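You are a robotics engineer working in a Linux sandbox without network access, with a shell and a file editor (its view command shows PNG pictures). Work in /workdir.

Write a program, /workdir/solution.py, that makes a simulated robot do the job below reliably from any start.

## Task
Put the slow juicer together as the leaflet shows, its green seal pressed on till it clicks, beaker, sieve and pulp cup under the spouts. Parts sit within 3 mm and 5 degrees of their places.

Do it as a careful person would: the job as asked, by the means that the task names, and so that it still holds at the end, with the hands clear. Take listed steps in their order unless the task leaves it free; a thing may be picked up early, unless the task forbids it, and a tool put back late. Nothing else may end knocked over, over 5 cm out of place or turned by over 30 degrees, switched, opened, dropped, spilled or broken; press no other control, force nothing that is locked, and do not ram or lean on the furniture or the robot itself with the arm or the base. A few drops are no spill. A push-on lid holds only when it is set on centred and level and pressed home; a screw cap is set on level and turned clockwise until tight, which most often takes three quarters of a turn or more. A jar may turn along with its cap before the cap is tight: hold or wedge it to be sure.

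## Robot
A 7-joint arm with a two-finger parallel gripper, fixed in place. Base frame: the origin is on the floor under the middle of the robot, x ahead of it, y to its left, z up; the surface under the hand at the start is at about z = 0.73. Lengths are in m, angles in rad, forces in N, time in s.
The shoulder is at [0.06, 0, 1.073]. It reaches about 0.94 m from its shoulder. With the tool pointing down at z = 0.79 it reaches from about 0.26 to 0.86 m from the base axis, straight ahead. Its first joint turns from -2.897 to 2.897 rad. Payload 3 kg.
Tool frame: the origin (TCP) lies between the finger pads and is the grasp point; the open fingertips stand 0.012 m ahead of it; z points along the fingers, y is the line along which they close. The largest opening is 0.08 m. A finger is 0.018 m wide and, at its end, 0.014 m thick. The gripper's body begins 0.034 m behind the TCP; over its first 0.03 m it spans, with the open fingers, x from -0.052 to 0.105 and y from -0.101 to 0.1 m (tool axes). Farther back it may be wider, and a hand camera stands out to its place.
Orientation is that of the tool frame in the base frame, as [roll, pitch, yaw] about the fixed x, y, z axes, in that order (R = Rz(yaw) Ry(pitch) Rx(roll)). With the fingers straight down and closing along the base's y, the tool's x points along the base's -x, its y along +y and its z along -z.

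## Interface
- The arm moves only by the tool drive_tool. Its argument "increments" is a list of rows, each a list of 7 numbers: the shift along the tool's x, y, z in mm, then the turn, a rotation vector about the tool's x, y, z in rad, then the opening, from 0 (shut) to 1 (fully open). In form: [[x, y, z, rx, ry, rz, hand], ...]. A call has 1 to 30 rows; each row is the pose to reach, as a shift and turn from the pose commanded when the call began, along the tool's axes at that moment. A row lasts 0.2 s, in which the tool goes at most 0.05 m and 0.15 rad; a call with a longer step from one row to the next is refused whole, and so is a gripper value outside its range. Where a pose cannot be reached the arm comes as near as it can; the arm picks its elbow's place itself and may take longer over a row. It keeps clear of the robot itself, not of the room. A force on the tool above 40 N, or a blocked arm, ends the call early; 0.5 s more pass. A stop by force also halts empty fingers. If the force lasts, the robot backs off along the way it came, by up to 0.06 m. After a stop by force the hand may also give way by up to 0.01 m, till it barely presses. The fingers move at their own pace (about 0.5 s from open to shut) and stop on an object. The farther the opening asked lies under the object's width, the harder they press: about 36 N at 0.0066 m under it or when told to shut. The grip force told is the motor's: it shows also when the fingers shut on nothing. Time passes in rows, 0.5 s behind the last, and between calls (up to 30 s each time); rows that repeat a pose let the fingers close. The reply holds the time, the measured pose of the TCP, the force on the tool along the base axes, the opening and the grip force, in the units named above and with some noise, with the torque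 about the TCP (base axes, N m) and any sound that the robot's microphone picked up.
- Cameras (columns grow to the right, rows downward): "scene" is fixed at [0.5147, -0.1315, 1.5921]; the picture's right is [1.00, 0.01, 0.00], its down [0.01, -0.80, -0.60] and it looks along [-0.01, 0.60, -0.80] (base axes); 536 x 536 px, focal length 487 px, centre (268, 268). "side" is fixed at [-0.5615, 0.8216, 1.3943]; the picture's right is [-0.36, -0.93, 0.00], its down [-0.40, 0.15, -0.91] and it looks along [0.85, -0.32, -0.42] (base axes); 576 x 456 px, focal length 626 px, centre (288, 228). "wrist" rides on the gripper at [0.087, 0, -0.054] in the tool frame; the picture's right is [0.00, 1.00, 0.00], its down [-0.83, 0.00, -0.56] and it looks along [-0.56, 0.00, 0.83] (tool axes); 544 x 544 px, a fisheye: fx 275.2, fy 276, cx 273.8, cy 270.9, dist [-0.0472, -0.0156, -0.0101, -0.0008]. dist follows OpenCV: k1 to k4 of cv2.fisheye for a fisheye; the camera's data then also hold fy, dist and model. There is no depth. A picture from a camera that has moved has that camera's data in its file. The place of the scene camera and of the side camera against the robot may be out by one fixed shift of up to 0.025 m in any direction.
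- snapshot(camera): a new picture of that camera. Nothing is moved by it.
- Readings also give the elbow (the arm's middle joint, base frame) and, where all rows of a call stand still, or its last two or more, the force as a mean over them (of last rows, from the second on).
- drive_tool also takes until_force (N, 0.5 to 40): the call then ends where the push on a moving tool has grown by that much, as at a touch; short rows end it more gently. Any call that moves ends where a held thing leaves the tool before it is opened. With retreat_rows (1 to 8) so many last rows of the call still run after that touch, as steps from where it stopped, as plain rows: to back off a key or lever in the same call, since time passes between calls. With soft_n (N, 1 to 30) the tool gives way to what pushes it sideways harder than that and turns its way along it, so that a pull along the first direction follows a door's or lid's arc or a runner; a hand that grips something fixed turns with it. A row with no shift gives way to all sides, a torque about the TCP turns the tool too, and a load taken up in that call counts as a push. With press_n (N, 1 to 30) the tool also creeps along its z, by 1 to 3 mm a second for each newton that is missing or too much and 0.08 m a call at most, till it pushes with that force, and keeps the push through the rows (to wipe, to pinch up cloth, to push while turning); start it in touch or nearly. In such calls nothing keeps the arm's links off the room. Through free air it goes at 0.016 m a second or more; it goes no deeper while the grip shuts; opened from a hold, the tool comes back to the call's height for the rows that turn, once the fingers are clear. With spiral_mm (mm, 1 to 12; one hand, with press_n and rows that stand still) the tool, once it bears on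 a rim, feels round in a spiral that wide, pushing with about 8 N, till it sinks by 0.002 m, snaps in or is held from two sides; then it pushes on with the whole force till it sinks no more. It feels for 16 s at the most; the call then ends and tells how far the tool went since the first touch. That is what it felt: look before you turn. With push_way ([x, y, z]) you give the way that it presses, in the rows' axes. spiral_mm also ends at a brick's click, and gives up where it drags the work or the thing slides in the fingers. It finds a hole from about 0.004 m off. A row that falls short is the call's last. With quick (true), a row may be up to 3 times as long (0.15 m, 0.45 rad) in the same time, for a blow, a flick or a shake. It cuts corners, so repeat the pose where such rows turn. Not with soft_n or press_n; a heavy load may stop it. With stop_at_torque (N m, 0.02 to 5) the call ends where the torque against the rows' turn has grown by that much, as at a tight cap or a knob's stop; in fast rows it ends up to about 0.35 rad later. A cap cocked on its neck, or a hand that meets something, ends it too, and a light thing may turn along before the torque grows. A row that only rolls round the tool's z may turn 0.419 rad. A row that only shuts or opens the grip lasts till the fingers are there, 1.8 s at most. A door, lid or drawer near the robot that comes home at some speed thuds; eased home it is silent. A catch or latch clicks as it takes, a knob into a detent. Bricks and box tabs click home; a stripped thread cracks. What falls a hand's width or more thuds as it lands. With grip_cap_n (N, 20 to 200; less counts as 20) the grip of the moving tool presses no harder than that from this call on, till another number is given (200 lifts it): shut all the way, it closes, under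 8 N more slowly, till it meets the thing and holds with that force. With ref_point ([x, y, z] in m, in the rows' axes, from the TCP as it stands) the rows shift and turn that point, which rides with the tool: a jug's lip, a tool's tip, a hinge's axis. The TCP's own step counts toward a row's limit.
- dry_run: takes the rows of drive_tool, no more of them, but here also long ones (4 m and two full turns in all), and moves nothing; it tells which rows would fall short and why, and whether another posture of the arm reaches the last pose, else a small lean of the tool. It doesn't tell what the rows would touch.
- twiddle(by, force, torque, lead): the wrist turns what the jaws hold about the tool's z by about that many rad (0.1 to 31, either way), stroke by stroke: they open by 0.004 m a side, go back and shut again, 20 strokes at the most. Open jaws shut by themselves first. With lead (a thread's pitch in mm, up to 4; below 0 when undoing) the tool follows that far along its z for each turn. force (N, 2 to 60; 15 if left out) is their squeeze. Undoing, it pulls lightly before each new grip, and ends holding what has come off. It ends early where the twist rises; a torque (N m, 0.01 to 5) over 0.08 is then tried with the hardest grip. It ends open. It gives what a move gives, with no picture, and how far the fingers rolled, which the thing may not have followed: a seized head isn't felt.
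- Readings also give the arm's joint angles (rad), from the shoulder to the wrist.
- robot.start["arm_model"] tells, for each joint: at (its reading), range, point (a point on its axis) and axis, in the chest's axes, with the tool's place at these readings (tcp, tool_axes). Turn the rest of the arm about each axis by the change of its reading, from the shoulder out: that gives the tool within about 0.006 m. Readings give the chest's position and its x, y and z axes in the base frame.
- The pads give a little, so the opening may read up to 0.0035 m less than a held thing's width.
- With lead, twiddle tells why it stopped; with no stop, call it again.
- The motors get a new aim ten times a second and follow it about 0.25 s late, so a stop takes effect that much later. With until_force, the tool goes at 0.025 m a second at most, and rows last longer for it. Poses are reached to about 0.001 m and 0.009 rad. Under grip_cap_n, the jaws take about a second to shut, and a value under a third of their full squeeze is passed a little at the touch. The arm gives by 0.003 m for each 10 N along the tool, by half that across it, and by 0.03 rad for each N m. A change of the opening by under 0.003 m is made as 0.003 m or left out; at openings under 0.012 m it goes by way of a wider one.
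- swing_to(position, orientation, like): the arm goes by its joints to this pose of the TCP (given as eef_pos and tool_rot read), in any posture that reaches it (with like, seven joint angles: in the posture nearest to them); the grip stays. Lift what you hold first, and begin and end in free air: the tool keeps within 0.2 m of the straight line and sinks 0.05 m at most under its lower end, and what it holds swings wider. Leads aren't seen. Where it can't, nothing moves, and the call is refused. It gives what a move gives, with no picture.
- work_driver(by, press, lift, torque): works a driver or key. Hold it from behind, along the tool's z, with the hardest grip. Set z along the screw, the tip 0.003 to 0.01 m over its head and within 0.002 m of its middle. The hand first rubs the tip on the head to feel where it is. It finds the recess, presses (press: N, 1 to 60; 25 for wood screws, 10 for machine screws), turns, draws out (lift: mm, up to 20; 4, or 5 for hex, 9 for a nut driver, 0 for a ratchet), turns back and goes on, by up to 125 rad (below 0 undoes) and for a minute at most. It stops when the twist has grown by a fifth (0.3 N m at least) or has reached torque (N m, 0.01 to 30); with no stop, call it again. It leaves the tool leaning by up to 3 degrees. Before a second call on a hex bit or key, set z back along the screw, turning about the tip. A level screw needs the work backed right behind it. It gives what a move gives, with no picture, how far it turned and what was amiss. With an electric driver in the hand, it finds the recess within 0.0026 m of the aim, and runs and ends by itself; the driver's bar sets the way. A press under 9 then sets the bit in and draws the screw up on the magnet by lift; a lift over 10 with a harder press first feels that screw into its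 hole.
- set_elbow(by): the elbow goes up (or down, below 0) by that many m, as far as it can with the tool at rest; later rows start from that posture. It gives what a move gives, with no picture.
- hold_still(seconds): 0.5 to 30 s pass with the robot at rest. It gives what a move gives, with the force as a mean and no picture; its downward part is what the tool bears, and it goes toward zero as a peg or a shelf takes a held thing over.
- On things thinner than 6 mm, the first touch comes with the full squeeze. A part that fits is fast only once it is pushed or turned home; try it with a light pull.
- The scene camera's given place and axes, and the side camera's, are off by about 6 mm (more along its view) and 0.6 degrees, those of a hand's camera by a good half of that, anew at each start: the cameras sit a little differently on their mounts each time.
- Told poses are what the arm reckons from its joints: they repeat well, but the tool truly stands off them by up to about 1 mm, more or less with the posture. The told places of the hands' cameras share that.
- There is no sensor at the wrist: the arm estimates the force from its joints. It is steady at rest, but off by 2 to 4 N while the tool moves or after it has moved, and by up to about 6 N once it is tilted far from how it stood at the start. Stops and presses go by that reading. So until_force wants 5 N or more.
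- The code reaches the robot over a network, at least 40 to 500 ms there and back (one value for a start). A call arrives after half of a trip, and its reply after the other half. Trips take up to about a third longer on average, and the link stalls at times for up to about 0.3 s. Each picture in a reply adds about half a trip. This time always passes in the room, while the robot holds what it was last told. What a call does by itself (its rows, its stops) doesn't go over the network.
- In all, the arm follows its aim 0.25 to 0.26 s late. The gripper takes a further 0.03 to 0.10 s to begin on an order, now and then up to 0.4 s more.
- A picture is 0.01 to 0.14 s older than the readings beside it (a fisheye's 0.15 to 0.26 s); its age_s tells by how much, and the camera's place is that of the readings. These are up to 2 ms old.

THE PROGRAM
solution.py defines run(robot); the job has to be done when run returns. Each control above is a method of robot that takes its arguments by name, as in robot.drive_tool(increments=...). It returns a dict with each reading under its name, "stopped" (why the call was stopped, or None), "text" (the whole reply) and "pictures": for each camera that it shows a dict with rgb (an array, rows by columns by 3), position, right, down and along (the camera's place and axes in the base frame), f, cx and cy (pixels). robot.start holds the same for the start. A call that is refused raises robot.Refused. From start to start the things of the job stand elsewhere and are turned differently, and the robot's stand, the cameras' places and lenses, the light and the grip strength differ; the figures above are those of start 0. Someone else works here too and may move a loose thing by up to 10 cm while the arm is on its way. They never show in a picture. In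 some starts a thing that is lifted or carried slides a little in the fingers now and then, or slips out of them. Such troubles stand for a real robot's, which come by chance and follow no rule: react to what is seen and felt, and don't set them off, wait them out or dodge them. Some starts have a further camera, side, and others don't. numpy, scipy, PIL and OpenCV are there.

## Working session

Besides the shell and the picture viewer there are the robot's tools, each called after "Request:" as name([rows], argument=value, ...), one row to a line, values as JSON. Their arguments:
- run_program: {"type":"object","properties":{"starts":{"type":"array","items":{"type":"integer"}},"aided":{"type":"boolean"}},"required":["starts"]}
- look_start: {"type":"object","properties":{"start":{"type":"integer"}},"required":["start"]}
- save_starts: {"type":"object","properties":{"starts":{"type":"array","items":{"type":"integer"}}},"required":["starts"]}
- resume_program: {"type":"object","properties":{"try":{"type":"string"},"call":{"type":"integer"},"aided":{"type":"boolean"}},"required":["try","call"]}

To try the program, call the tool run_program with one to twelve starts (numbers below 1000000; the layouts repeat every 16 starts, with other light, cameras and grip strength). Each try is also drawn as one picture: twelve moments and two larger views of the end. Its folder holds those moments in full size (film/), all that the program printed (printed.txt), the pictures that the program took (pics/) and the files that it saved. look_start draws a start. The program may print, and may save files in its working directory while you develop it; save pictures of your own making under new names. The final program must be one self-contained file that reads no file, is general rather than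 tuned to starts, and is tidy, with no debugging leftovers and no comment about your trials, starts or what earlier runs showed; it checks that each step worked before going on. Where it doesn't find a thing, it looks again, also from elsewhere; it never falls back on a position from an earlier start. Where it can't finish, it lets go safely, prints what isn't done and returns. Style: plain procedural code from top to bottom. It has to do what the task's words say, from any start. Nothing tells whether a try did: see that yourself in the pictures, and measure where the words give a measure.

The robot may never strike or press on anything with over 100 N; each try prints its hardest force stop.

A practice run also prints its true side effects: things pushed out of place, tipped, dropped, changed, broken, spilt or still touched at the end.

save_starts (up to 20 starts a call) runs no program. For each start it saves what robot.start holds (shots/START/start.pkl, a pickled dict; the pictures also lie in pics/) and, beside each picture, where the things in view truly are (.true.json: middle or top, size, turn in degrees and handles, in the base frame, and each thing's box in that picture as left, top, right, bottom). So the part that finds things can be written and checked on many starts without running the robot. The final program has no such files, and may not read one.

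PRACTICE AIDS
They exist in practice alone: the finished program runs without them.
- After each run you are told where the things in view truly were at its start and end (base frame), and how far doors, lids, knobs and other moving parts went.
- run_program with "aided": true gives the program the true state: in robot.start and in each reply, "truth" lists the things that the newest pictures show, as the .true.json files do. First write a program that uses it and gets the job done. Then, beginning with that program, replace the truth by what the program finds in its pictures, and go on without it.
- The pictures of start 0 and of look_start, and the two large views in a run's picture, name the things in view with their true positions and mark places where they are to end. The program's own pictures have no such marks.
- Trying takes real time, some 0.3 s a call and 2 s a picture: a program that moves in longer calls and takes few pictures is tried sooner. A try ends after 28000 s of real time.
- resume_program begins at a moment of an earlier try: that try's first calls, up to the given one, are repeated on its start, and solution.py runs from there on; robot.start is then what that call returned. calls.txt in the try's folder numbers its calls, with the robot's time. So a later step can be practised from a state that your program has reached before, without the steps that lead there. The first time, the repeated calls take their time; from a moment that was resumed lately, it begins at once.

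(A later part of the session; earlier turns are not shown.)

```bash
cd /workdir; cat dev/p1.py dev/p1b.py
```

```text
import cv2
import numpy as np
from scipy.spatial.transform import Rotation

MM = 0.001
X, Y, Z = np.eye(3)
DOWN = np.diag([-1.0, 1.0, -1.0])
SHOULDER = np.array([0.06, 0.0, 1.073])
WIDEST = 0.08
TABLE = 0.73
TRAY_FLOOR = 0.004
ROOM_BEHIND = 0.32
SEAL_SPRING = 1.2  # N; the squeezed seal pushes back harder than this
STATE = {}

# ---------------------------------------------------------------- the parts
# Millimetres, origin in the middle of the foot, z up, y toward the juicer's back.
#   body:  opaque profile (radius, height), counter-clockwise
#   rings: further visible circles (radius, height, x, y)
#   tubes: clear cylinders (radius, bottom, top, x, y)
#   boxes: opaque blocks (bearing in degrees, near, far, left, right, bottom, top)
#   vague: heights between which the outline is not sharp
#   bulk:  upright cylinders that enclose the part (radius, top, x, y)
SEAT = {"beaker": (-82.7, -57.9, 8.0), "cup": (82.7, -57.9, 8.0)}
SHAPES = {
    "motor": dict(body=[(0, 8), (55, 8), (55, 127.3), (54.3, 128), (46.5, 128), (46.5, 122), (0, 122)],
                  rings=[(r, z, x, y) for x, y, _ in SEAT.values() for r, z in ((40.8, 11.8), (37, 10.7))],
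                  boxes=[(90, 57, 71, -7.5, 7.5, 130, 165)],
                  bulk=[(56, 129, 0, 0), (11, 166, 0, 64), (7, 157, 0, 0), (45, 12, -83, -58), (45, 12, 83, -58)]),
    "beaker": dict(rings=[(35.9, 82, 0, 0), (33, 82, 0, 0)], tubes=[(36, 5, 78, 0, 0)], bulk=[(36, 82, 0, 0)]),
    "cup": dict(body=[(0, 0), (34.5, 0), (35.9, 2), (35.9, 81.4), (35.3, 82), (33, 82), (33, 3), (0, 3)],
                bulk=[(36, 82, 0, 0)]),
    "sieve": dict(body=[(0, 0), (27, 0), (30, 15.5), (36.8, 15.5), (36.8, 25.6), (36.4, 26), (31, 26), (28, 22.7), (28, 16),
                        (26.5, 1), (0, 1)],
                  rings=[(28.1, 16.1, 0, 0)], bulk=[(37, 26, 0, 0)]),
    "bowl": dict(rings=[(55.8, 75, 0, 0), (52.8, 75, 0, 0), (52.7, 10.5, 0, 0), (11, 22, 0, 0), (6.3, 22, 0, 0)],
                 boxes=[(90, 57, 70, 8.6, 11.8, 8, 79.5), (90, 57, 70, -11.8, -8.6, 8, 79.5), (-35, 55.5, 89.2, -12.7, 12.7, 4, 29.5)],
                 bulk=[(56, 75, 0, 0), (14, 80, 0, 63), (20, 33, 61, -43), (14, 32, -65, -45)]),
    "stopper": dict(body=[(0, 0), (5, 0), (6, 1.5), (6, 8), (8.8, 8), (8.8, 20.6), (7.5, 22), (0, 22)], bulk=[(9, 22, 0, 0)]),
    "seal": dict(body=[(11.6, 0), (16.8, 0), (16.8, 9), (11.6, 9)], bulk=[(17, 9, 0, 0)]),
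    "frame": dict(body=[(46, 46), (50.4, 46), (50.4, 56), (46, 56)], base=[(46, 0), (52, 0), (52, 8), (46, 8)],
                  bulk=[(52, 56, 0, 0)]),
    "strainer": dict(body=[(30.6, 0), (33.2, 0), (41.5, 57.8), (51.7, 57.8), (51.9, 61), (39.3, 61), (39.4, 57.5)],
                     bulk=[(52, 62, 0, 0)]),
    "auger": dict(body=[(0, 0), (28.8, 0), (28.8, 6.5), (19.2, 44), (10.3, 62), (10, 73.6), (8.8, 75), (0, 75)],
                  rings=[(9.7, 74.5, 0, 0)], vague=(8, 61), bulk=[(30, 45, 0, 0), (15, 75, 0, 0)]),
    "lid": dict(rings=[(59.8, 10, 0, 0), (40.7, 24, 0, 0), (21, 95, 0, -16), (18, 94.5, 0, -16)], tubes=[(21, 35, 92, 0, -16)],
                boxes=[(90, 60, 71, -7.5, 7.5, 3, 10)], bulk=[(60, 25, 0, 0), (21, 95, 0, -16), (10, 10, 0, 65)]),
    "pusher": dict(body=[(0, 0), (15.2, 0), (16.9, 2.2), (16.9, 65.5), (21.5, 65.5), (21.7, 76), (20, 77.8), (0, 77.8)],
                   bulk=[(22, 78, 0, 0)]),
}


# ---------------------------------------------------------------- geometry
def turn(vector):
    return Rotation.from_rotvec(vector).as_matrix()


def turn_between(a, b):
    """Rotation vector, in base axes, that takes orientation a to orientation b."""
    return Rotation.from_matrix(b @ a.T).as_rotvec()


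def unit(v):
    return v / np.maximum(np.linalg.norm(v, axis=-1, keepdims=True), 1e-12)


def compose(outer, inner):
    return outer[0] + outer[1] @ inner[0], outer[1] @ inner[1]


def inverse(pose):
    return -pose[0] @ pose[1], pose[1].T


# ---------------------------------------------------------------- cameras
def make_view(picture, tool=None, opening=0.0):
    axes = Rotation.from_matrix(np.column_stack([picture[k] for k in ("right", "down", "along")])).as_matrix()
    image = cv2.GaussianBlur(np.asarray(picture["rgb"], np.float32), (0, 0), 0.8)
    return dict(picture, told=(np.array(picture["position"], float), axes), image=image, tool=tool, opening=opening)


def camera(view):
    """Place and axes of a view's camera, with the measured error of the wrist mount taken out."""
    place, axes = view["told"]
    if view["tool"] is None:
        return place, axes
    return place + axes @ STATE["mount"][:3], axes @ turn(STATE["mount"][3:])


def project(view, points):
    place, axes = camera(view)
    x, y, z = np.moveaxis((points - place) @ axes, -1, 0)
    off = np.hypot(x, y) + 1e-12
    if "dist" in view:
        angle = np.minimum(np.arctan2(off, z), 1.3)
        k1, k2, k3, k4 = view["dist"]
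        sq = angle * angle
        scale = angle * (1 + sq * (k1 + sq * (k2 + sq * (k3 + sq * k4)))) / off
    else:
        scale = 1 / np.maximum(z, 1e-3)
    return np.stack([view["cx"] + view["f"] * scale * x, view["cy"] + view.get("fy", view["f"]) * scale * y], -1)


def sample(image, pixels):
    flat = pixels.reshape(len(pixels), -1, 2).astype(np.float32)
    values = cv2.remap(image, flat[..., 0], flat[..., 1], cv2.INTER_CUBIC, borderMode=cv2.BORDER_REPLICATE)
    return values.reshape(pixels.shape[:-1] + image.shape[2:])


def behind_box(eye, points, low, high):
    """Which points an axis-parallel box hides from the eye."""
    ray = points - eye
    ray = np.where(np.abs(ray) < 1e-9, 1e-9, ray)
    a, b = (np.array(low) - eye) / ray, (np.array(high) - eye) / ray
    enter, leave = np.minimum(a, b).max(-1), np.maximum(a, b).min(-1)
    return (enter < leave) & (enter < 1) & (leave > 0)


def in_sight(view, points):
    """Which points lie inside the picture and are not hidden by the hand."""
    pixels = project(view, points)
    rows, cols = view["image"].shape[:2]
    seen = (pixels > 4).all(-1) & (pixels < (cols - 5, rows - 5)).all(-1)
    if view["tool"] is None:
        return seen
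    seen &= np.hypot(pixels[..., 0] - view["cx"], pixels[..., 1] - view["cy"]) < 0.47 * cols
    place, axes = view["tool"]
    eye, local = (camera(view)[0] - place) @ axes / MM, (points - place) @ axes / MM
    seen &= ~behind_box(eye, local, (-30, -105, -100), (26, 105, -33))
    pad = view["opening"] / MM / 2
    for side in (1, -1):
        for inner, outer, back, front in ((0.5, 15, -9, 13), (8, 22, -18, -8), (12, 28, -35, -17)):
            y = sorted((side * (pad + inner), side * (pad + outer)))
            seen &= ~behind_box(eye, local, (-10.5, y[0], back), (10.5, y[1], front))
    return seen


# ---------------------------------------------------------------- outlines
def ring_points(radius, height, x=0.0, y=0.0):
    angle = np.linspace(0, 2 * np.pi, int(24 + 1.5 * radius), endpoint=False)
    out = np.column_stack([np.cos(angle), np.sin(angle), 0 * angle])
    return radius * out + (x, y, height), np.cross(Z, out), out


def limb_points(eye, start, end):
    """Points and tangents of the two lines where a cone's side turns away from the eye."""
    (r0, z0), (r1, z1) = start, end
    if abs(z1 - z0) < 4:
        return []
    cosine = (r0 + (r1 - r0) * (eye[2] - z0) / (z1 - z0)) / max(np.hypot(*eye[:2]), 1e-6)
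    if abs(cosine) > 0.98:
        return []
    lines = []
    for side in (1, -1):
        angle = np.arctan2(eye[1], eye[0]) + side * np.arccos(cosine)
        out = np.array([np.cos(angle), np.sin(angle), 0])
        lines.append(line_points(r0 * out + z0 * Z, r1 * out + z1 * Z))
    return lines


def line_points(start, end):
    count = int(2 + np.linalg.norm(end - start) / 3)
    share = (np.arange(count)[:, None] + 0.5) / count
    return start + share * (end - start), np.tile(unit(end - start), (count, 1))


def profile_outline(profile, eye):
    lines = []
    for k, (radius, height) in enumerate(profile):
        before, after = profile[k - 1], profile[(k + 1) % len(profile)]
        if radius == 0:
            continue
        points, tangents, out = ring_points(radius, height)
        sight = np.column_stack([((eye - points) * out).sum(1), eye[2] - points[:, 2]])
        facing = [sight @ (z1 - z0, r0 - r1) > 0 for (r0, z0), (r1, z1) in ((before, profile[k]), (profile[k], after))]
        edge = facing[0] != facing[1]
        lines += [(points[edge], tangents[edge])] + limb_points(eye, profile[k], after)
    return lines


def box_frame(box):
    bearing, near, far, left, right, bottom, top = box
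    return turn(np.radians(bearing) * Z), np.array([near, left, bottom], float), np.array([far, right, top], float)


def box_outline(box, eye):
    axes, low, high = box_frame(box)
    local = eye @ axes
    facing = np.array([local < low, local > high])
    lines = []
    for along in range(3):
        a, b = (along + 1) % 3, (along + 2) % 3
        for i in (0, 1):
            for j in (0, 1):
                if facing[i, a] != facing[j, b] and high[along] - low[along] > 4:
                    start = low.copy()
                    start[a], start[b] = (low, high)[i][a], (low, high)[j][b]
                    end = start.copy()
                    end[along] = high[along]
                    lines.append(line_points(axes @ start, axes @ end))
    return lines


def solid_mask(shape):
    """The inside of a shape's profiles, in quarter millimetres of radius and height."""
    if "mask" not in shape:
        mask = np.zeros((720, 280), np.uint8)
        for key in ("body", "base"):
            if key in shape:
                cv2.fillPoly(mask, [np.round(np.array(shape[key]) * 4).astype(np.int32) + (0, 8)], 1)
        shape["mask"] = cv2.erode(mask, np.ones((5, 5), np.uint8))
    return shape["mask"]


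def hidden_by(shape, eye, points):
    """Which points (in the shape's frame, mm) its opaque pieces hide from the eye."""
    hidden = np.zeros(len(points), bool)
    if "body" in shape:
        mask = solid_mask(shape)
        steps = points[:, None] + unit(eye - points)[:, None] * np.arange(1.0, 150, 1.5)[:, None]
        radius = np.minimum(np.hypot(steps[..., 0], steps[..., 1]) * 4, mask.shape[1] - 1).astype(int)
        height = np.clip(steps[..., 2] * 4 + 8, 0, mask.shape[0] - 1).astype(int)
        hidden |= mask[height, radius].any(1)
    for box in shape.get("boxes", ()):
        axes, low, high = box_frame(box)
        hidden |= behind_box(eye @ axes, points @ axes, low + 0.4, high - 0.4)
    return hidden


def outline(shape, pose, view, others=()):
    """Points and tangents, in the base frame, of the edges that a part shows in a view."""
    place, axes = pose
    eye = (camera(view)[0] - place) @ axes / MM
    lines = [ring_points(*ring)[:2] for ring in shape.get("rings", ())]
    for key in ("body", "base"):
        lines += profile_outline(shape.get(key, ()), eye)
    for radius, bottom, top, x, y in shape.get("tubes", ()):
        lines += [(p + (x, y, 0), t) for p, t in limb_points(eye - (x, y, 0), (radius, bottom), (radius, top))]
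    for box in shape.get("boxes", ()):
        lines += box_outline(box, eye)
    points, tangents = (np.vstack(column) for column in zip(*lines))
    low, high = shape.get("vague", (0, 0))
    keep = ~hidden_by(shape, eye, points) & ((points[:, 2] <= low) | (points[:, 2] >= high))
    points, tangents = place + points * MM @ axes.T, tangents @ axes.T
    for other, (place, axes) in others:
        keep &= ~hidden_by(other, (camera(view)[0] - place) @ axes / MM, (points - place) @ axes / MM)
    keep &= in_sight(view, points)
    return points[keep], tangents[keep]


def normals_in(view, points, tangents):
    pixels = project(view, points)
    along = unit(project(view, points + 0.1 * MM * tangents) - pixels)
    return pixels, np.stack([along[..., 1], -along[..., 0]], -1)


def contrast(view, pixels, normals):
    """Colour step across an edge, with dark places given a fair say."""
    a, b = sample(view["image"], pixels + 0.6 * normals), sample(view["image"], pixels - 0.6 * normals)
    return np.linalg.norm(a - b, axis=-1) * np.sqrt(120 / (np.abs(a + b).mean(-1) / 2 + 20))


def nearest_edges(view, points, tangents, reach):
    """Distance (px) from each outline point to its edge in the picture, the edge's weight, and px per metre."""
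    pixels, normals = normals_in(view, points, tangents)
    steps = np.arange(-reach - 0.5, reach + 0.6, 0.5)
    strength = contrast(view, pixels[:, None] + steps[:, None] * normals[:, None], normals[:, None])
    left, mid, right = strength[:, :-2], strength[:, 1:-1], strength[:, 2:]
    merit = np.where((mid >= left) & (mid >= right), np.minimum(mid, 40), 0) * np.exp(-(steps[1:-1] / reach) ** 2)
    row, best = np.arange(len(points)), merit.argmax(1)
    left, mid, right = left[row, best], mid[row, best], right[row, best]
    offset = steps[1:-1][best] + 0.25 * (left - right) / np.minimum(left - 2 * mid + right, -1e-6)
    weight = np.where(merit[row, best] > 0, mid ** 2 / (mid ** 2 + 64), 0)
    slope = np.column_stack([((project(view, points + 1e-5 * e) - pixels) * normals).sum(1) for e in (X, Y, Z)]) / 1e-5
    return np.where(weight > 0, offset, 0), weight, slope


def robust_step(jacobian, offset, weight, scale, sigma, gone):
    """Gauss-Newton step that ignores stray edges and keeps within sigma of the first guess."""
    step, stiffness = np.zeros(len(sigma)), np.diag(1 / sigma ** 2)
    for _ in range(6):
        w = 0.25 * weight / (1 + ((offset - jacobian @ step) / scale) ** 2) ** 2
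        step = np.linalg.solve(jacobian.T * w @ jacobian + stiffness, jacobian.T * w @ offset - stiffness @ gone)
    return step


def fit_pose(shape, views, pose, sigma, reaches=(4, 3, 2, 2), pivot=None, frame=np.eye(3), others=(), mount_sigma=None):
    """Fit a part's outline to the pictures; sigma bounds shift and turn along the frame's axes.
    With mount_sigma the wrist camera's mount is fitted too. Gives the pose and the share of the outline found,
    in which edges lost in glare count for little."""
    place, axes = pose
    pivot = place if pivot is None else pivot
    sigma = np.maximum(np.r_[sigma, [] if mount_sigma is None else mount_sigma], 1e-7)
    gone, support = np.zeros(len(sigma)), 0.0
    for reach in reaches:
        rows = []
        for view in views:
            points, tangents = outline(shape, (place, axes), view, others)
            if len(points) == 0:
                continue
            offset, weight, slope = nearest_edges(view, points, tangents, reach)
            eye, eye_axes = camera(view)
            columns = [slope @ frame, np.cross(points - pivot, slope) @ frame]
            if mount_sigma is not None:
                columns += [-slope @ eye_axes, -np.cross(points - eye, slope) @ eye_axes]
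            white = sample(view["image"], project(view, points)[None])[0].min(-1) > 247
            rows.append((np.hstack(columns), offset, weight, np.maximum(weight, np.where(white, 0.3, 1))))
        if sum(len(row[1]) for row in rows) < 15:
            return pose, 0.0
        jacobian, offset, weight, due = (np.concatenate(column) for column in zip(*rows))
        step = robust_step(jacobian, offset, weight, 0.5 * reach, sigma, gone)
        gone += step
        spin = turn(frame @ step[3:6])
        place, axes = pivot + spin @ (place - pivot) + frame @ step[:3], spin @ axes
        pivot = pivot + frame @ step[:3]
        if mount_sigma is not None:
            STATE["mount"] = STATE["mount"] + step[6:]
        support = weight @ (np.abs(offset - jacobian @ step) < 0.9) / due.sum()
    return (place, axes), support


# ---------------------------------------------------------------- finding the parts in pictures
# Brightness, green / red and blue / red of each paint against the picture's white: middle and spread.
PAINTS = {"orange": ((1.0, 0.58, 0.26), (0.45, 0.13, 0.16)), "green": ((0.55, 1.9, 1.1), (0.4, 0.42, 0.4)),
          "red": ((0.6, 0.25, 0.25), (0.35, 0.16, 0.16)), "black": ((0.1, 1.0, 1.0), (0.17, 0.25, 0.25)),
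          "dark": ((0.27, 1.0, 1.0), (0.13, 0.15, 0.15)), "grey": ((0.58, 1.0, 1.03), (0.18, 0.1, 0.12)),
          "pale": ((0.9, 1.0, 1.0), (0.3, 0.15, 0.22)), "wood": ((0.65, 0.75, 0.53), (0.3, 0.09, 0.13)),
          "drab": ((0.35, 1.0, 1.0), (0.28, 0.15, 0.15)), "warm": ((0.9, 0.55, 0.35), (0.5, 0.35, 0.3))}
# Circles round a part's axis that give it away: (an edge or a paint, radius, height, weight).
CUES = {
    "motor": [("edge", 55, 127, 1), ("edge", 46.5, 128, 1), ("dark", 51, 128, 1), ("red", 20, 60, 0.5)],
    "sieve": [("edge", 36.8, 24, 1), ("edge", 28, 22, 1), ("orange", 33, 25, 2), ("orange", 15, 20, -1)],
    "cup": [("edge", 36, 82, 2), ("black", 30, 82, 2), ("black", 42, 82, -0.5)],
    "strainer": [("edge", 51.9, 60, 1), ("edge", 39.3, 60, 1), ("dark", 46, 61, 2)],
    "pusher": [("edge", 21.7, 73, 2), ("dark", 13, 78, 2), ("dark", 29, 78, -1), ("black", 29, 78, -1)],
    "bowl": [("edge", 55.8, 75, 1), ("edge", 52.7, 10.5, 1), ("edge", 11, 22, 1), ("pale", 45, 75, 0.5)],
    "frame": [("edge", 50.4, 55, 1), ("edge", 46, 52, 1), ("edge", 46, 3, 1), ("grey", 48, 56, 1)],
    "auger": [("edge", 28, 5, 1), ("edge", 20, 40, 1), ("edge", 10, 72, 1), ("pale", 5, 75, 1)],
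    "beaker": [("edge", 35.9, 82, 1), ("edge", 33, 82, 1), ("edge", 35, 1, 1), ("pale", 28, 82, 1)],
    "lid": [("edge", 59.8, 10, 2), ("edge", 40.7, 24, 1), ("pale", 48, 18, 1)],
    "seal": [("edge", 16.8, 6, 1), ("green", 14.2, 8, 3), ("green", 24, 8, -1)],
    "stopper": [("edge", 9, 16, 1), ("orange", 4, 16, 3), ("orange", 21, 16, -3)],
}
# What is left to see of a part in glare: a spot (x, y, z in the part's frame) and the cues round it.
SPOTS = {"bowl": ((59, -41.5, 0), [("drab", 7, 25, 1), ("drab", 29, 25, -1.5)]),
         "lid": ((0, 65.5, 0), [("warm", 3, 9, 1), ("warm", 18, 9, -1.5)]),
         "stopper": ((0, 0, 0), [("warm", 4, 16, 1), ("warm", 21, 16, -1.5)])}
CELL = 2 * MM
LEVEL = TABLE + TRAY_FLOOR / 2


def paint(view, colour):
    """How well each pixel of a view matches a paint."""
    if "tones" not in view:
        pixels = view["image"].reshape(-1, 3)
        lowest = pixels.min(1)
        balanced = (view["image"] + 4) / (np.median(pixels[lowest >= np.percentile(lowest, 92)], 0) + 4)
        view["tones"] = np.dstack([balanced.max(-1), np.minimum(balanced[..., 1:] / balanced[..., :1], (2.1, 1.35))])
    if colour not in view:
        middle, spread = PAINTS[colour]
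        view[colour] = np.exp(-((((view["tones"] - middle) / spread) ** 2).sum(-1) / 2.6) ** 2).astype(np.float32)
    return view[colour]


def view_weights(name, view, grid):
    """How much a view counts on a level grid: most from straight above, and not where other parts stand in the way."""
    points, eye = grid[1::3, 1::3] + 10 * MM * Z, camera(view)[0]
    weights = unit(eye - points)[..., 2] ** 4
    for x, y, radius, top in columns(skip=[name, "beaker", "bowl", "frame", "lid"]):
        passing = points + (eye - points) * (top - LEVEL - 10 * MM) / (eye[2] - LEVEL - 10 * MM)
        weights[np.hypot(passing[..., 0] - x, passing[..., 1] - y) < radius] *= 0.01
    return cv2.resize(weights.astype(np.float32), grid.shape[1::-1])


def cue_map(view, cue, grid, trust):
    """How well a view shows a cue round each point of a level grid, and how much that view counts there."""
    kind, radius, height, _ = cue
    points = grid + height * MM * Z
    pixels = project(view, points)
    trust = trust * cv2.resize(in_sight(view, points[1::3, 1::3]).astype(np.float32), grid.shape[1::-1])
    span = int(radius * MM / CELL) + 3
    y, x = np.mgrid[-span:span + 1, -span:span + 1]
    ring = np.exp(-(np.hypot(x, y) - radius * MM / CELL) ** 2)
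    ring, angle = ring / ring.sum(), 2 * np.arctan2(y, x)
    if kind == "edge":
        flat = sample(view["image"], pixels)
        dx, dy = (cv2.Scharr(flat, -1, *order) / 32 for order in ((1, 0), (0, 1)))
        size = (dx * dx + dy * dy).sum(-1) + 20
        layers = [((dx * dx - dy * dy).sum(-1) / size, ring * np.cos(angle)), (2 * (dx * dy).sum(-1) / size, ring * np.sin(angle))]
    else:
        layers = [(sample(paint(view, kind), pixels), ring)]
    return sum(cv2.filter2D(layer * trust, -1, kernel) for layer, kernel in layers), cv2.filter2D(trust, -1, ring)


def girth(name):
    return SHAPES[name]["bulk"][0][0] * MM


def likely_places(name, cues, views, middle, span):
    """The free places on the table within a span of the middle that best show the cues of a part, with their scores."""
    steps = np.arange(-span - 0.07, span + 0.07, CELL)
    grid = middle * (1, 1, 0) + steps[None, :, None] * X + steps[:, None, None] * Y + LEVEL * Z
    score, weights = 0, [view_weights(name, view, grid) for view in views]
    for cue in cues:
        found, trust = np.sum([cue_map(view, cue, grid, weight) for view, weight in zip(views, weights)], 0)
        score = score + cue[3] * found / (trust + 0.03)
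    score = score / sum(cue[3] for cue in cues if cue[3] > 0)
    score[np.linalg.norm((grid - middle)[..., :2], axis=-1) > span] = -1
    for x, y, radius, _ in columns(skip=[name]):
        score[np.hypot(grid[..., 0] - x, grid[..., 1] - y) < radius + 0.7 * cues[0][1] * MM] = -1
    places = []
    for _ in range(3):
        best = np.unravel_index(score.argmax(), score.shape)
        places.append((score[best], grid[best]))
        score[np.linalg.norm(grid - grid[best], axis=-1) < 0.025] = -1
    return places


def paint_at(colour, views, points):
    """How much of a paint the views show at some points."""
    matches = [sample(paint(view, colour), project(view, points)[None])[0][in_sight(view, points)] for view in views]
    return np.concatenate(matches).sum() / max(1, sum(map(len, matches)))


def on_ground(name, views, pose):
    """The pose, at the height of what lies round it: the wooden table or a tray."""
    ring = np.r_[pose[0][:2], LEVEL] + ring_points(girth(name) / MM + 6, 0)[0] * MM
    on_tray = name != "motor" and paint_at("pale", views, ring) > paint_at("wood", views, ring)
    return np.r_[pose[0][:2], TABLE + TRAY_FLOOR * on_tray + (0 if is_upright(pose) else girth(name))], pose[1]


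def stances(name, place, spot):
    """The ways in which a part may stand or lie with a spot of it at a place."""
    if "boxes" in SHAPES[name]:
        return [(place - turn(angle * Z) @ spot, turn(angle * Z)) for angle in np.radians(np.arange(0, 360, 6))]
    lying = [turn(angle * Z) @ turn(np.pi / 2 * Y) for angle in np.radians(np.arange(0, 360, 20)) if name == "stopper"]
    return [(place, np.eye(3))] + [(place + 9 * MM * Z - 13 * MM * axes[:, 2], axes) for axes in lying]


def is_upright(pose):
    return pose[1][2, 2] > 0.9


def fit_on_table(name, views, pose, reaches):
    """Fit a part that rests on the table or on a tray."""
    spin = 0.15 if "boxes" in SHAPES[name] or not is_upright(pose) else 0
    return fit_pose(SHAPES[name], views, pose, (0.006, 0.006, 0.0003, 0, 0, spin), reaches)


def best_fit(name, views, place, spot):
    """The pose and support of a part with a spot of it near a place."""
    wide = max(5, int(max(0.007 * view["f"] / np.linalg.norm(camera(view)[0] - place) for view in views)))
    rough = [fit_on_table(name, views, pose, (wide, wide // 2 + 1)) for pose in stances(name, place, spot)]
    guesses = [pose for pose, _ in sorted(rough, key=lambda fit: -fit[1])[:4]] + [rough[0][0]]
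    guesses += [(guesses[0][0] + 3 * MM * way, guesses[0][1]) for way in (X, -X, Y, -Y)]
    fits = [fit_on_table(name, views, on_ground(name, views, pose), (wide // 2 + 2, 3, 2, 2)) for pose in guesses]
    return max(fits, key=lambda fit: fit[1])


def find(name, views, middle, span):
    """Search the pictures for a part within a span of the middle; notes its pose and tells whether it was found."""
    searches, found = [(np.zeros(3), CUES[name], 1.0)], []
    if name in SPOTS:
        searches.append((np.array(SPOTS[name][0]) * MM, SPOTS[name][1], 0.55))
    for spot, cues, most in searches:
        for score, place in likely_places(name, cues, views, middle, span + np.linalg.norm(spot)):
            if score > 0.42:
                pose, support = best_fit(name, views, place, spot)
                merit = min(score, most) + support
                free = gap_to(columns(skip=[name]), pose[0][None]) > 0.5 * girth(name)
                if support > 0.3 and merit > 0.9 and free and any(in_sight(view, pose[0][None])[0] for view in views):
                    found.append((merit, pose))
                if free: DBG.append((name, float(min(score, most)), float(support), pose[0] + (0 if is_upright(pose) else 0.012) * pose[1][:, 2]))  # DEV
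    if found:
        STATE["parts"][name] = max(found, key=lambda option: option[0])[1]
    return bool(found)
```

```bash
cd /workdir; cat dev/p2.py dev/p3.py; cat dev/dbg.py; cat lg.sh callat.sh
```

```text
# ---------------------------------------------------------------- moving the arm
class Setback(Exception):
    """A step went otherwise than planned."""


def hand_axes(heading, lean=0.0):
    """Fingers down and the camera facing the heading; lean tips the fingers that way."""
    return turn(heading * Z) @ turn(-lean * Y) @ DOWN


def bearing(v):
    return np.arctan2(v[1], v[0])


def wrap(angle):
    return (angle + np.pi) % (2 * np.pi) - np.pi


def tipping(a, b):
    """Shortest rotation vector that takes direction a to direction b."""
    axis = np.cross(a, b)
    return unit(axis) * np.arctan2(np.linalg.norm(axis), a @ b)


def wrist_roll(tool):
    """How far the hand is rolled from the middle of the wrist's range."""
    place, axes = tool
    level = turn(tipping(axes[:, 2], -Z)) @ axes
    return wrap(bearing(-level[:, 0]) - bearing(place) - np.pi / 4)


def as_numbers(tool):
    """Place, tilt and heading of a pose, so that a blend of two never passes the wrist's stop."""
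    return np.r_[tool[0], tipping(-Z, tool[1][:, 2]), wrist_roll(tool) + bearing(tool[0]) + np.pi / 4]


def listen(reply):
    if reply.get("heard"): print("      heard", reply["heard"], reply["time"])  # DEV
    if any(sound in str(reply.get("heard")) for sound in ("snap", "click")):
        STATE["clicks"] += 1
    return reply


def read(reply):
    STATE["tool"] = np.array(reply["eef_pos"], float), Rotation.from_euler("xyz", reply["tool_rot"]).as_matrix()
    STATE["width"] = reply["grip_width"]
    STATE["reply"] = reply
    if reply.get("truth"): note_truth(reply)  # DEV
    return listen(reply)


def send(poses, **options):
    """One call of drive_tool; gives the reason if it ended early."""
    place, axes = STATE["tool"]
    rows = [[*((p - place) @ axes / MM), *(turn_between(axes, a) @ axes), STATE["opening"] / WIDEST] for p, a in poses]
    reply = read(STATE["robot"].drive_tool(increments=np.array(rows).tolist(), **options))
    if reply["stopped"] and "changed by" not in reply["stopped"]: print("      stop", reply["time"], reply["stopped"][:150], reply["eef_pos"], reply["contact_force"])  # DEV
    if STATE["held"] and "left the tool" in str(reply["stopped"]):
        if STATE["held"] == "seal" and reply["grip_force"] > SEAL_SPRING:
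            nearest = np.argmin([np.linalg.norm(p - STATE["tool"][0]) for p, _ in poses])
            return send(poses[nearest:], **options)
        STATE["parts"][STATE["held"]], STATE["held"] = compose(STATE["tool"], STATE["grip"]), None
        raise Setback("it slipped from the fingers")
    return reply["stopped"]


def drive(way, step=0.04, rest=1, **options):
    """Drive through the poses of a way; gives the reason if the robot stopped early."""
    rows, start = [], as_numbers(STATE["tool"])
    for end in map(as_numbers, way):
        count = int(max(np.linalg.norm((end - start)[:3]) / step, np.linalg.norm((end - start)[3:]) / 0.1)) + 1
        rows += list(np.linspace(start, end, count + 1)[1:])
        start = end
    poses = [(row[:3], turn(row[3:6]) @ hand_axes(row[6])) for row in rows + rows[-1:] * rest]
    for first in range(0, len(poses), 25):
        batch = poses[first:first + 25]
        stopped = send(batch, **options)
        if stopped:
            return stopped
        if np.linalg.norm(STATE["tool"][0] - batch[-1][0]) > 0.008: print("SHORT", STATE["tool"][0], batch[-1][0], STATE["reply"]["text"][:250])  # DEV
        if "out of reach" in STATE["reply"]["text"] and np.linalg.norm(STATE["tool"][0] - batch[-1][0]) > 0.008:
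            raise Setback("the arm fell short")
    return None


def move(*way):
    """Go slowly through poses near other things."""
    if drive(way, step=0.005, rest=2, until_force=12):
        st("MET")  # DEV
        raise Setback("the hand met something")


def settle(tool, point=np.zeros(3), within=0.3 * MM):
    """Bring a point that rides with the tool finely to where a pose has it.
    The joints stick in tiny moves, so each correction backs off and comes in anew."""
    goal, back = tool[0] + tool[1] @ point, 4 * MM * Z + 1.5 * MM * unit(np.cross(Z, tool[0]))
    for _ in range(8):
        move(shifted(tool, back), tool)
        place, axes = STATE["tool"]
        error = goal - place - axes @ point
        if np.linalg.norm(error * (1, 1, 0.4)) < within:
            return
        tool = place + error, axes


def shifted(pose, shift):
    return pose[0] + shift, pose[1]


def at_height(pose, height):
    return shifted(pose, (height - pose[0][2]) * Z)


def feel(shift, force=6, step=2 * MM):
    """Go by a shift until something pushes back; tells whether it did."""
    return bool(drive([shifted(STATE["tool"], shift)], step=step, rest=0, until_force=force))


def set_jaws(opening, force=200):
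    STATE["opening"] = min(opening, WIDEST)
    send([STATE["tool"]] * 5, grip_cap_n=force)


def look():
    """A picture of the wrist camera, taken at rest."""
    send([STATE["tool"]] * 2)
    reply = listen(STATE["robot"].snapshot(camera="wrist"))
    keep(reply)  # DEV
    return make_view(reply["pictures"]["wrist"], STATE["tool"], STATE["width"])


# ---------------------------------------------------------------- room for the hand
def block_points(low, high):
    ranges = [np.linspace(a, b, int(2 + (b - a) / gap)) for a, b, gap in zip(low, high, (12, 12, 40))]
    return np.stack(np.meshgrid(*ranges), -1).reshape(-1, 3) * MM


HAND = np.vstack([block_points((-30, -101, -110), (30, 101, -34)), block_points((-52, -45, -110), (-30, 45, -50)),
                  block_points((30, -40, -110), (105, 40, -53))])
FINGER = np.vstack([block_points((-9, 1, -8), (9, 15, 12)), block_points((-10, 12, -30), (10, 27, -22))])


def columns(skip=()):
    """Upright cylinders (x, y, radius, top) that enclose the parts standing about."""
    found = []
    for name, (place, axes) in STATE["parts"].items():
        for radius, top, x, y in SHAPES[name]["bulk"] if name not in skip else ():
            middle = place + axes @ (x, y, 0) * MM
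            if axes[2, 2] > 0.9:
                found.append((*middle[:2], radius * MM, place[2] + top * MM))
            else:
                for p in np.linspace(middle, middle + axes[:, 2] * top * MM, 4):
                    found.append((*p[:2], radius * MM, p[2] + radius * MM))
    return np.array(found).reshape(-1, 4)


def gap_to(cylinders, points):
    aside = np.linalg.norm(points[:, None, :2] - cylinders[:, :2], axis=-1) - cylinders[:, 2]
    return np.maximum(aside, points[:, None, 2] - cylinders[:, 3]).min(initial=1.0)


def wrist_of(tool):
    place, axes = tool
    out = place - SHOULDER
    return place - 0.207 * axes[:, 2] - 0.088 * unit(out - (out @ axes[:, 2]) * axes[:, 2])


def arm_balls(tool):
    """Middles of balls, 0.05 m in radius, that enclose the wrist and the forearm."""
    wrist, along = wrist_of(tool), tool[1][:, 2]
    back = unit(unit(SHOULDER - wrist) + 0.25 * Z)
    left = unit(np.cross(along, back))
    return np.array([wrist + a * left + b * back for a in (0, 0.04, 0.08) for b in (0, 0.05, 0.1, 0.15)]
                    + [tool[0] - d * along for d in (0.15, 0.2, 0.25)])


def clearance(tool, opening, cylinders):
    """Least gap between the hand or wrist and the parts, the table and the counter behind the juicer."""
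    place, axes = tool
    finger = FINGER + opening / 2 * Y
    body, fingers = place + HAND @ axes.T, place + np.vstack([finger, finger * (1, -1, 1)]) @ axes.T
    gaps = [gap_to(cylinders, np.vstack([body, fingers])), gap_to(cylinders, arm_balls(tool)) - 0.05,
            body[:, 2].min() - TABLE - 2 * TRAY_FLOOR]
    if "room" in STATE:
        gaps.append(ROOM_BEHIND - ((body - STATE["room"][0]) @ STATE["room"][1][:, 1]).max())
    return min(gaps)


def arm_length(tool):
    return np.linalg.norm(wrist_of(tool) - SHOULDER)


def strain(tool):
    """Zero for a pose that suits the arm; above one where it is out of range."""
    return max(0.0, (arm_length(tool) - 0.69) / 0.028, (0.26 - arm_length(tool)) / 0.06, (0.33 - np.hypot(*tool[0][:2])) / 0.06,
               (abs(wrist_roll(tool)) - 2.2) / 0.55)


def tool_cost(tool, opening, cylinders):
    """What speaks against a pose of the hand: little room, a strained arm, a lean."""
    effort = strain(tool)
    if effort > 1:
        return np.inf
    gap = clearance(tool, opening, cylinders)
    if gap < 2 * MM:
        return np.inf
    return 2 * effort ** 2 + 3 * max(0.0, 1 - gap / 0.02) ** 2 + 3 * np.linalg.norm(tipping(-Z, tool[1][:, 2]))


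def cheapest(options):
    """The best of (cost, choice) pairs."""
    cost, choice = min(options, key=lambda option: option[0], default=(np.inf, None))
    if np.isinf(cost):
        raise Setback("there is no room for the hand")
    return choice


def safe_height(a, b):
    """Height at which the hand and what it holds pass over all that stands between two poses."""
    hang = max(0.03, *(0.015 - (HAND @ axes.T)[:, 2].min() for _, axes in (a, b)))
    if STATE["held"]:
        hang = max(hang, np.linalg.norm(STATE["grip"][0]) + 0.015)
    cylinders, line = columns(), np.linspace(a[0][:2], b[0][:2], 30)
    sweep = 0.13 + 0.3 * (1 + max(a[1][2, 2], b[1][2, 2]))
    near = np.linalg.norm(line[:, None] - cylinders[:, :2], axis=-1).min(0) < cylinders[:, 2] + sweep
    return cylinders[near, 3].max(initial=TABLE + 0.10) + hang + 0.015


def within_reach(tool):
    """The pose, moved toward the robot or away from it as far as needed."""
    for _ in range(100):
        if not 0.26 < arm_length(tool) < 0.712:
            tool = shifted(tool, np.sign(0.5 - arm_length(tool)) * 0.005 * unit(tool[0] * (1, 1, 0)))
    return tool


def travel(tool):
    """Go up, across and down to a pose."""
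    now = STATE["tool"]
    height = safe_height(now, tool)
    way = [at_height(now, max(height, now[0][2])), at_height(tool, max(height, tool[0][2]))]
    if drive([within_reach(pose) for pose in way], rest=0):
        raise Setback("the hand met something")
    move(tool)


# ---------------------------------------------------------------- knowing where the parts are
# Places to look from, in metres to the right of the motor and behind it.
STATIONS = ((-0.26, -0.03), (0, -0.03), (0.26, -0.03), (0.36, -0.12), (0.13, 0.1), (-0.13, 0.1), (-0.36, -0.12))


def view_pose(target, heading, lean, distance):
    axes = hand_axes(heading, lean)
    return target - distance * axes[:, 2], axes


def overview(place):
    """A picture from high above a place."""
    place = unit(place * (1, 1, 0)) * max(np.hypot(*place[:2]), 0.35) + (TABLE + 0.35) * Z
    travel(within_reach((place, hand_axes(bearing(place), np.radians(-15)))))
    return look()


def calibrate():
    """Measure the motor and the wrist camera's mount together, from views all round."""
    TAG[0] = "calibrate"  # DEV
    foot, views = STATE["parts"]["motor"][0], []
    for roll, lean, distance in ((-80, 0, 0.08), (-30, -25, 0.14), (0, 0, 0.08), (45, 20, 0.15), (90, 0, 0.08),
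                                 (120, -25, 0.14), (170, 0, 0.08)):
        tool = view_pose(foot + 0.125 * Z, bearing(foot) + np.radians(roll), np.radians(lean), distance)
        if np.isfinite(tool_cost(tool, WIDEST, columns())):
            travel(tool)
            views.append(look())
    STATE["mount"] = np.zeros(6)
    STATE["parts"]["motor"], support = fit_pose(
        SHAPES["motor"], views, STATE["parts"]["motor"], (0.01, 0.01, 0.0003, 0, 0, 0.1), (12, 9, 6, 4, 3, 2, 2, 2),
        mount_sigma=(0.005, 0.005, 0.005, 0.01, 0.01, 0.01))
    print("   motor", err("motor"), round(support, 2), len(views), STATE["mount"] * 1000)  # DEV
    return support > 0.6


def find_motor(name):
    """Find the motor where the scene camera suggests, or else by looking round."""
    scene = make_view(STATE["robot"].snapshot(camera="scene")["pictures"]["scene"])
    guesses = [place for score, place in likely_places(name, CUES[name], [scene], 0.4 * X, 0.7) if score > 0.52]
    guesses += [turn(angle * Z) @ STATE["tool"][0] for angle in (0, -0.5, -1.0, -1.5)]
    TAG[0] = "first"  # DEV
    if not any(find(name, [overview(place)], place, 0.25) and calibrate() for place in guesses):
        raise Setback("it was not found")
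    STATE["room"] = STATE["parts"][name]


def survey(names):
    """Look over the whole table until the named parts are found."""
    TAG[0] = "survey"  # DEV
    foot, axes = STATE["parts"]["motor"]
    views = []
    for station in STATIONS:
        views.append(overview(foot + axes @ (*station, 0)))
        if len(views) >= 3:
            names = [name for name in names if not find(name, views, foot, 0.6)]
            if not names:
                return
    print("   NOT FOUND", names)  # DEV


def locate(name):
    """Look again where a loose part and its neighbours are, since they may have been moved."""
    TAG[0] = "locate " + name  # DEV
    if name in STATE["parts"]:
        place = STATE["parts"][name][0]
        view = overview(place)
        for other, (spot, _) in list(STATE["parts"].items()):
            if other not in STATE["fitted"] and np.linalg.norm(spot - place) < 0.25:
                DBG.clear()  # DEV
                found = find(other, [view], spot, 0.13)
                if not found or np.linalg.norm(spot - STATE["parts"][other][0]) > 0.008: print("   LOCATE", other, found, ((STATE["parts"][other][0] - spot) * 1000).round(), err(other), [(round(d[1], 2), round(d[2], 2)) for d in DBG])  # DEV
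                if not found and other == name:
                    del STATE["parts"][name]
    if name not in STATE["parts"]:
        survey([name])
    if name not in STATE["parts"]:
        raise Setback("it was not found")


def neighbours(name):
    """The parts that may hide a given one."""
    near = [(SHAPES[other], pose) for other, pose in STATE["parts"].items()
            if other != name and np.linalg.norm(pose[0] - STATE["parts"][name][0]) < 0.2]
    if STATE["held"]:
        near.append((SHAPES[STATE["held"]], compose(STATE["tool"], STATE["grip"])))
    return near


def close_views(name, headings, gap):
    """Pictures from a gap above a part, with the hand turned about as the headings ask."""
    (place, axes), views = STATE["parts"][name], []
    top = place + max(column[1] for column in SHAPES[name]["bulk"]) * MM * Z
    for wanted in headings:
        tools = [view_pose(top, wanted + aside, lean, gap + more) for aside in np.radians([0, 30, -30, 60, -60, 180])
                 for lean in np.radians([0, 20, -20]) for more in (0, 0.05)]
        travel(cheapest([(tool_cost(tool, WIDEST, columns()) + 0.01 * k, tool) for k, tool in enumerate(tools)]))
        views.append(look())
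    return views


def measure_grip():
    """See where the held part really sits in the fingers; it may have slid or turned."""
    view, name, tool = look(), STATE["held"], STATE["tool"]
    squash = np.diag([1, min(1, STATE["width"] / 0.034) if name == "seal" else 1, 1])
    guess = compose(tool, (STATE["grip"][0], squash @ STATE["grip"][1]))
    sigma = (0.0005 if name == "seal" else 0.002, 0.0005, 0.002, 0.02, 0.06, 0.04)
    guesses = [shifted(guess, -slide * MM * Z) for slide in (0, 4, 8)]
    guesses += [(guess[0], turn(spin * Z) @ guess[1]) for spin in np.radians([2.5, -2.5]) if "boxes" in SHAPES[name]]
    fits = [fit_pose(SHAPES[name], [view], pose, sigma, (6, 4, 3, 2, 2), tool[0], tool[1]) for pose in guesses]
    pose, support = fits[np.argmax([fit[1] - 0.04 * (k > 0) for k, fit in enumerate(fits)])]
    place, axes = compose(inverse(tool), pose)
    before = STATE["grip"]  # DEV
    STATE["grip"] = place, Rotation.from_matrix(np.linalg.inv(squash) @ axes).as_matrix()
    print("   grip", name, (STATE["grip"][0] * 1000).round(1), "moved", ((STATE["grip"][0] - before[0]) * 1000).round(1), np.degrees(turn_between(before[1], STATE["grip"][1])).round(1), [round(float(f[1]), 2) for f in fits], in_hand(name))  # DEV
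    return support


import pickle, os
np.set_printoptions(precision=4, suppress=True, linewidth=200)
NAMES={'motor':'juicer motor','beaker':'juice beaker','cup':'pulp cup','sieve':'froth sieve','bowl':'juicer bowl','stopper':'spout stopper','seal':'green seal','frame':'wiper frame','strainer':'juicer strainer','auger':'auger','lid':'chute lid','pusher':'fruit pusher'}
OFFS={'motor':14.2,'bowl':-4.1,'lid':-5.5}
LOG=[]; DBG=[]; PICS=[]; SEEN=[]; TRUTH={}; TAG=['']
def keep(reply):
    c=dict(reply['pictures']['wrist']); c.update(tool=STATE['tool'],width=STATE['width'],name=TAG[0],truth=reply.get('truth'),mount=STATE['mount'].copy(),parts=dict(STATE['parts']),held=STATE['held'],grip=STATE.get('grip'))
    PICS.append(c); note_truth(reply)
def note_truth(reply):
    SEEN[:]=[t['name'] for t in reply.get('truth') or []]
    for t in reply.get('truth') or []: TRUTH[t['name']]=t
def true_pose(n):
    t=TRUTH[NAMES[n]]; R=turn(np.radians(t['yaw'])*Z)
    return np.array([*t['centre'][:2],t['foot_top_z'][0]])+R@Y*OFFS.get(n,0)*MM,R
def show(*names):
    for n in names:
        t=TRUTH.get(NAMES[n]) if NAMES[n] in SEEN else None; print('      truth',n,t and (t['centre'],t['yaw'],t['tilt'],t['foot_top_z']))
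def st(label=''):
    r=STATE['reply']; print('  ',label,'t',r['time'],'p',r['eef_pos'],'F',r['contact_force'],'w',r['grip_width'],r['grip_force'])
def pp(pose): return f"{pose[0]*1000} tilt {np.degrees(tipping(Z,pose[1][:,2])[:2]).round(1)} yaw {np.degrees(bearing(pose[1][:,0])):.1f}"
def dump(): pickle.dump(PICS,open('pics.pkl','wb'))
def mark(label):
    print('MARK',label,STATE['reply']['time'])
    pickle.dump(({k:v for k,v in STATE.items() if k not in('robot','reply')},TRUTH),open(f'state_{label}.pkl','wb'))
def restore(robot,blob):
    s,t=pickle.loads(blob); STATE.update(s); TRUTH.update(t); STATE['robot']=robot
def err(n):
    if NAMES[n] not in TRUTH or n not in STATE['parts']: return ''
    t=true_pose(n); p=STATE['parts'][n]
    return f"err {((p[0]-t[0])*1000).round(1)}"+(f" {np.degrees(turn_between(t[1],p[1])[2]):.1f}d" if 'boxes' in SHAPES[n] else '')+('' if is_upright(p) else ' LYING')

def in_hand(n):
    if NAMES[n] not in SEEN: return ''
    tool=STATE['tool']; return f"true {((true_pose(n)[0]-tool[0])@tool[1]*1000).round(1)} tilt {TRUTH[NAMES[n]]['tilt']}"
def foot_at(label,side):
    t=STATE['tool']; f=(t[0]+t[1]@STATE['grip'][0]-STATE['parts']['bowl'][0])*1000
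    print(f"      {label} t {STATE['reply']['time']} side {np.degrees(bearing(side)):.0f} e {-f@side:.1f} lat {f@np.cross(Z,side):.1f} z {f[2]:.1f} F {STATE['reply']['contact_force']}")

import builtins, traceback
QUIET=[]
def print(*a,**k):
    if QUIET: builtins.print(*a,**k,file=QUIET[0],flush=True)
    else: builtins.print(*a,**k)
STATE.update(mount=np.zeros(6), parts={}, vacated=[], fitted=["motor"], held=None, clicks=0)
#!/bin/bash
# lg.sh run from-pattern [n] : compact log
grep -v "^      truth\|^MARK\|^  File\|^    [a-z^~]" runs/$1/log.txt | sed -n "/$2/,\$p" | head -${3:-60} | sed 's/  */ /g; s/\[ /[/g; s/ \]/]/g; s/, /,/g' | cut -c1-${4:-190}
#!/bin/bash
# callat.sh run label : call number of a mark
t=$(grep "^MARK $2 " /workdir/runs/$1/log.txt | tail -1 | cut -d' ' -f3); grep -E "[ =]$t( |s|$|:)" /workdir/runs/$1/calls.txt | cut -c1-120
```

```bash
cd /workdir; cat /tmp/sub.py; grep -h "stopper\|press" runs/053*/log.txt | grep -A3 "^   stopper" | cut -c1-170 | head -70; ls runs | tail -20
```

```text
def sub(f,a,b,n=1):
    f='/workdir/dev/'+f if not f.startswith('/') else f
    s=open(f).read(); assert s.count(a)>=1,(f,a); open(f,'w').write(s.replace(a,b) if n==0 else s.replace(a,b,n))
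def between(f,a,b,new):
    f='/workdir/dev/'+f; s=open(f).read(); i=s.index(a); j=s.index(b,i) if b else len(s); open(f,'w').write(s[:i]+new+s[j:])
   stopper [0.4 0.4 2.9] lean [-6.1  1.6] 0.9
      truth stopper ([0.392, 0.418, 0.894], 0.0, 5, [0.882, 0.906])
MARK stopper_in 461.2
      press -0.6@6 -1.1@9 -1.9@13 -2.8@16 -3.9@19 -4.2@16 -4.7@21
   stopper [ 0.8  0.1 -0.1] lean [-1.6 -0.1] 0.94
      truth stopper ([0.393, 0.417, 0.89], 0.0, 3, [0.879, 0.902])
MARK stopper 495.4
   take stopper [45.  0.] err [0.6 0.5 0. ] [(0.79, 0.87)]
--
   stopper [0.6 1.3 1.8] lean [-7.2 -1.7] 0.89
      truth stopper ([0.321, 0.416, 0.892], 173.0, 3, [0.88, 0.903])
MARK stopper_in 438.6
      press -0.6@6 -0.8@9 -0.9@12 -2.0@16 -2.0@21 -2.1@21
   stopper [1.1 0.5 0.5] lean [-3.8 -0.1] 0.9
      truth stopper ([0.322, 0.416, 0.89], 173.0, 2, [0.879, 0.902])
      press -0.3@7 -1.6@7 -1.7@14 -1.7@20 -1.7@22 -1.8@25
   stopper [1.9 0.1 0.4] lean [-4.5 -0.9] 0.94
      truth stopper ([0.323, 0.415, 0.89], 174.0, 2, [0.879, 0.902])
      press -0.3@4 -1.1@8 -1.3@12 -1.6@18 -1.6@24 -1.7@30
   stopper [2.  0.4 0.1] lean [-4. -2.] 0.9
      truth stopper ([0.323, 0.415, 0.89], 175.0, 1, [0.879, 0.902])
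MARK stopper 531.1
      press -0.1@4 0.1@9 0.1@13 -0.2@13 -2.0@9
--
   stopper [-0.1  1.   0.9] lean [-2.8 -2.3] 0.93
      truth stopper ([0.322, 0.416, 0.891], -80.0, 2, [0.88, 0.902])
MARK stopper_in 479.2
      press -0.7@4 -0.9@7 -1.5@10 -1.8@15 -1.8@17 -1.9@22
   stopper [0.9 1.3 0.2] lean [-2.7 -1.2] 0.94
      truth stopper ([0.323, 0.417, 0.89], -80.0, 2, [0.879, 0.902])
MARK stopper 506.1
      press -0.1@6 -0.1@11 0.0@15 -0.4@14 -0.4@14 -0.4@14 -0.4@14 -2.1@11
--
   stopper [-0.1  1.1  0.5] lean [-5.4 -1.7] 0.87
      truth stopper ([0.463, 0.416, 0.89], 59.0, 2, [0.879, 0.902])
MARK stopper_in 390.9
      press -0.5@7 -0.5@12 -0.6@16 -0.6@20 -0.6@20 -0.6@20
   stopper [ 1.4  0.8 -0. ] lean [-4.1 -2. ] 0.88
      truth stopper ([0.465, 0.416, 0.89], 60.0, 2, [0.879, 0.902])
      press -0.7@6 -1.0@10 -1.2@14 -1.3@19 -1.4@23 -1.3@24
   stopper [1.8 1.  0. ] lean [-4.7 -1.4] 0.9
      truth stopper ([0.465, 0.416, 0.89], 59.0, 2, [0.879, 0.902])
      press -0.6@7 -0.8@12 -1.5@14 -1.6@19 -1.5@23 -1.5@28
   stopper [ 1.6  0.6 -0.4] lean [-4.5 -0.7] 0.9
      truth stopper ([0.465, 0.416, 0.89], 60.0, 2, [0.879, 0.902])
MARK stopper 471.5
      press -0.1@6 0.0@9 -0.2@13 -0.2@12 -1.6@9
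--
   stopper [1.8 0.  2.6] lean [-3.9 -2.1] 0.89
      truth stopper ([0.464, 0.487, 0.893], -80.0, 3, [0.881, 0.905])
MARK stopper_in 419.6
      press -0.9@5 -1.2@8 -1.4@10 -2.8@13 -3.4@16 -3.8@18
   stopper [ 2.3 -1.6  0.2] lean [-4.1 -1.1] 0.83
      truth stopper ([0.465, 0.486, 0.89], -79.0, 3, [0.879, 0.902])
      press -0.8@4 -1.1@7 -1.1@11 -1.2@14 -1.4@18 -1.6@22
   stopper [ 2.3 -0.9  0. ] lean [-5.7 -0.4] 0.92
      truth stopper ([0.465, 0.486, 0.89], -79.0, 1, [0.879, 0.901])
      press -1.0@5 -1.1@8 -1.2@12 -0.8@16 -0.9@20 -0.9@23 -0.9@28
   stopper [ 2.4 -1.2  0.1] lean [-6.  -1.2] 0.88
      truth stopper ([0.465, 0.486, 0.89], -78.0, 1, [0.879, 0.901])
      press -0.2@4 -0.6@8 -0.8@12 -0.9@16 -0.9@18 -0.9@23 -1.0@27 -0.6@5
   stopper [2.2 0.8 0. ] lean [-6.1 -1.8] 0.9
      truth stopper ([0.464, 0.488, 0.89], -79.0, 0, [0.879, 0.901])
MARK stopper 531.2
   take stopper [45.  5.] err [-0.1 -2.2 -0. ] [(0.75, 0.87), (0.55, 0.87)]
--
   stopper [ 0.6  0.1 -0. ] lean [-2.2 -2.4] 0.93
      truth stopper ([0.528, 0.399, 0.891], -79.0, 4, [0.879, 0.902])
MARK stopper_in 499.9
      press -0.8@6 -1.3@9 -1.3@12 -1.4@17 -1.6@20 -1.6@20
047_start13
048_start32
048_start37
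048_start40
048_start43
052_start13
053_start32
053_start34
053_start37
053_start39
053_start40
053_start43
053_start44
053_start46
054_start32
054_start44
055_start32
055_start44
056_start32
056_start44
```

```bash
cd /workdir; grep -h "stopper\|press" runs/053_start4[346]/log.txt runs/052*/log.txt | grep -A2 "^   stopper" | cut -c1-170 | tail -42
```

```text
   stopper [1.8 0.  2.6] lean [-3.9 -2.1] 0.89
      truth stopper ([0.464, 0.487, 0.893], -80.0, 3, [0.881, 0.905])
MARK stopper_in 419.6
--
   stopper [ 2.3 -1.6  0.2] lean [-4.1 -1.1] 0.83
      truth stopper ([0.465, 0.486, 0.89], -79.0, 3, [0.879, 0.902])
      press -0.8@4 -1.1@7 -1.1@11 -1.2@14 -1.4@18 -1.6@22
   stopper [ 2.3 -0.9  0. ] lean [-5.7 -0.4] 0.92
      truth stopper ([0.465, 0.486, 0.89], -79.0, 1, [0.879, 0.901])
      press -1.0@5 -1.1@8 -1.2@12 -0.8@16 -0.9@20 -0.9@23 -0.9@28
   stopper [ 2.4 -1.2  0.1] lean [-6.  -1.2] 0.88
      truth stopper ([0.465, 0.486, 0.89], -78.0, 1, [0.879, 0.901])
      press -0.2@4 -0.6@8 -0.8@12 -0.9@16 -0.9@18 -0.9@23 -1.0@27 -0.6@5
   stopper [2.2 0.8 0. ] lean [-6.1 -1.8] 0.9
      truth stopper ([0.464, 0.488, 0.89], -79.0, 0, [0.879, 0.901])
MARK stopper 531.2
--
   stopper [ 0.6  0.1 -0. ] lean [-2.2 -2.4] 0.93
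      truth stopper ([0.528, 0.399, 0.891], -79.0, 4, [0.879, 0.902])
MARK stopper_in 499.9
--
   stopper [ 0.9  0.5 -0.1] lean [-1.7 -1.9] 0.92
      truth stopper ([0.529, 0.4, 0.89], -79.0, 3, [0.879, 0.902])
MARK stopper 529.4
--
   stopper [0.9 1.4 2.4] lean [-2.9 -1.2] 0.87
      truth stopper ([0.357, 0.311, 0.893], -61.0, 2, [0.882, 0.905])
MARK stopper_in 378.0
--
   stopper [1.3 1.5 0.1] lean [-2.4 -1.4] 0.92
      truth stopper ([0.358, 0.311, 0.89], -61.0, 3, [0.879, 0.902])
MARK stopper 404.6grep: runs/052*/log.txt: No such file or directory
```

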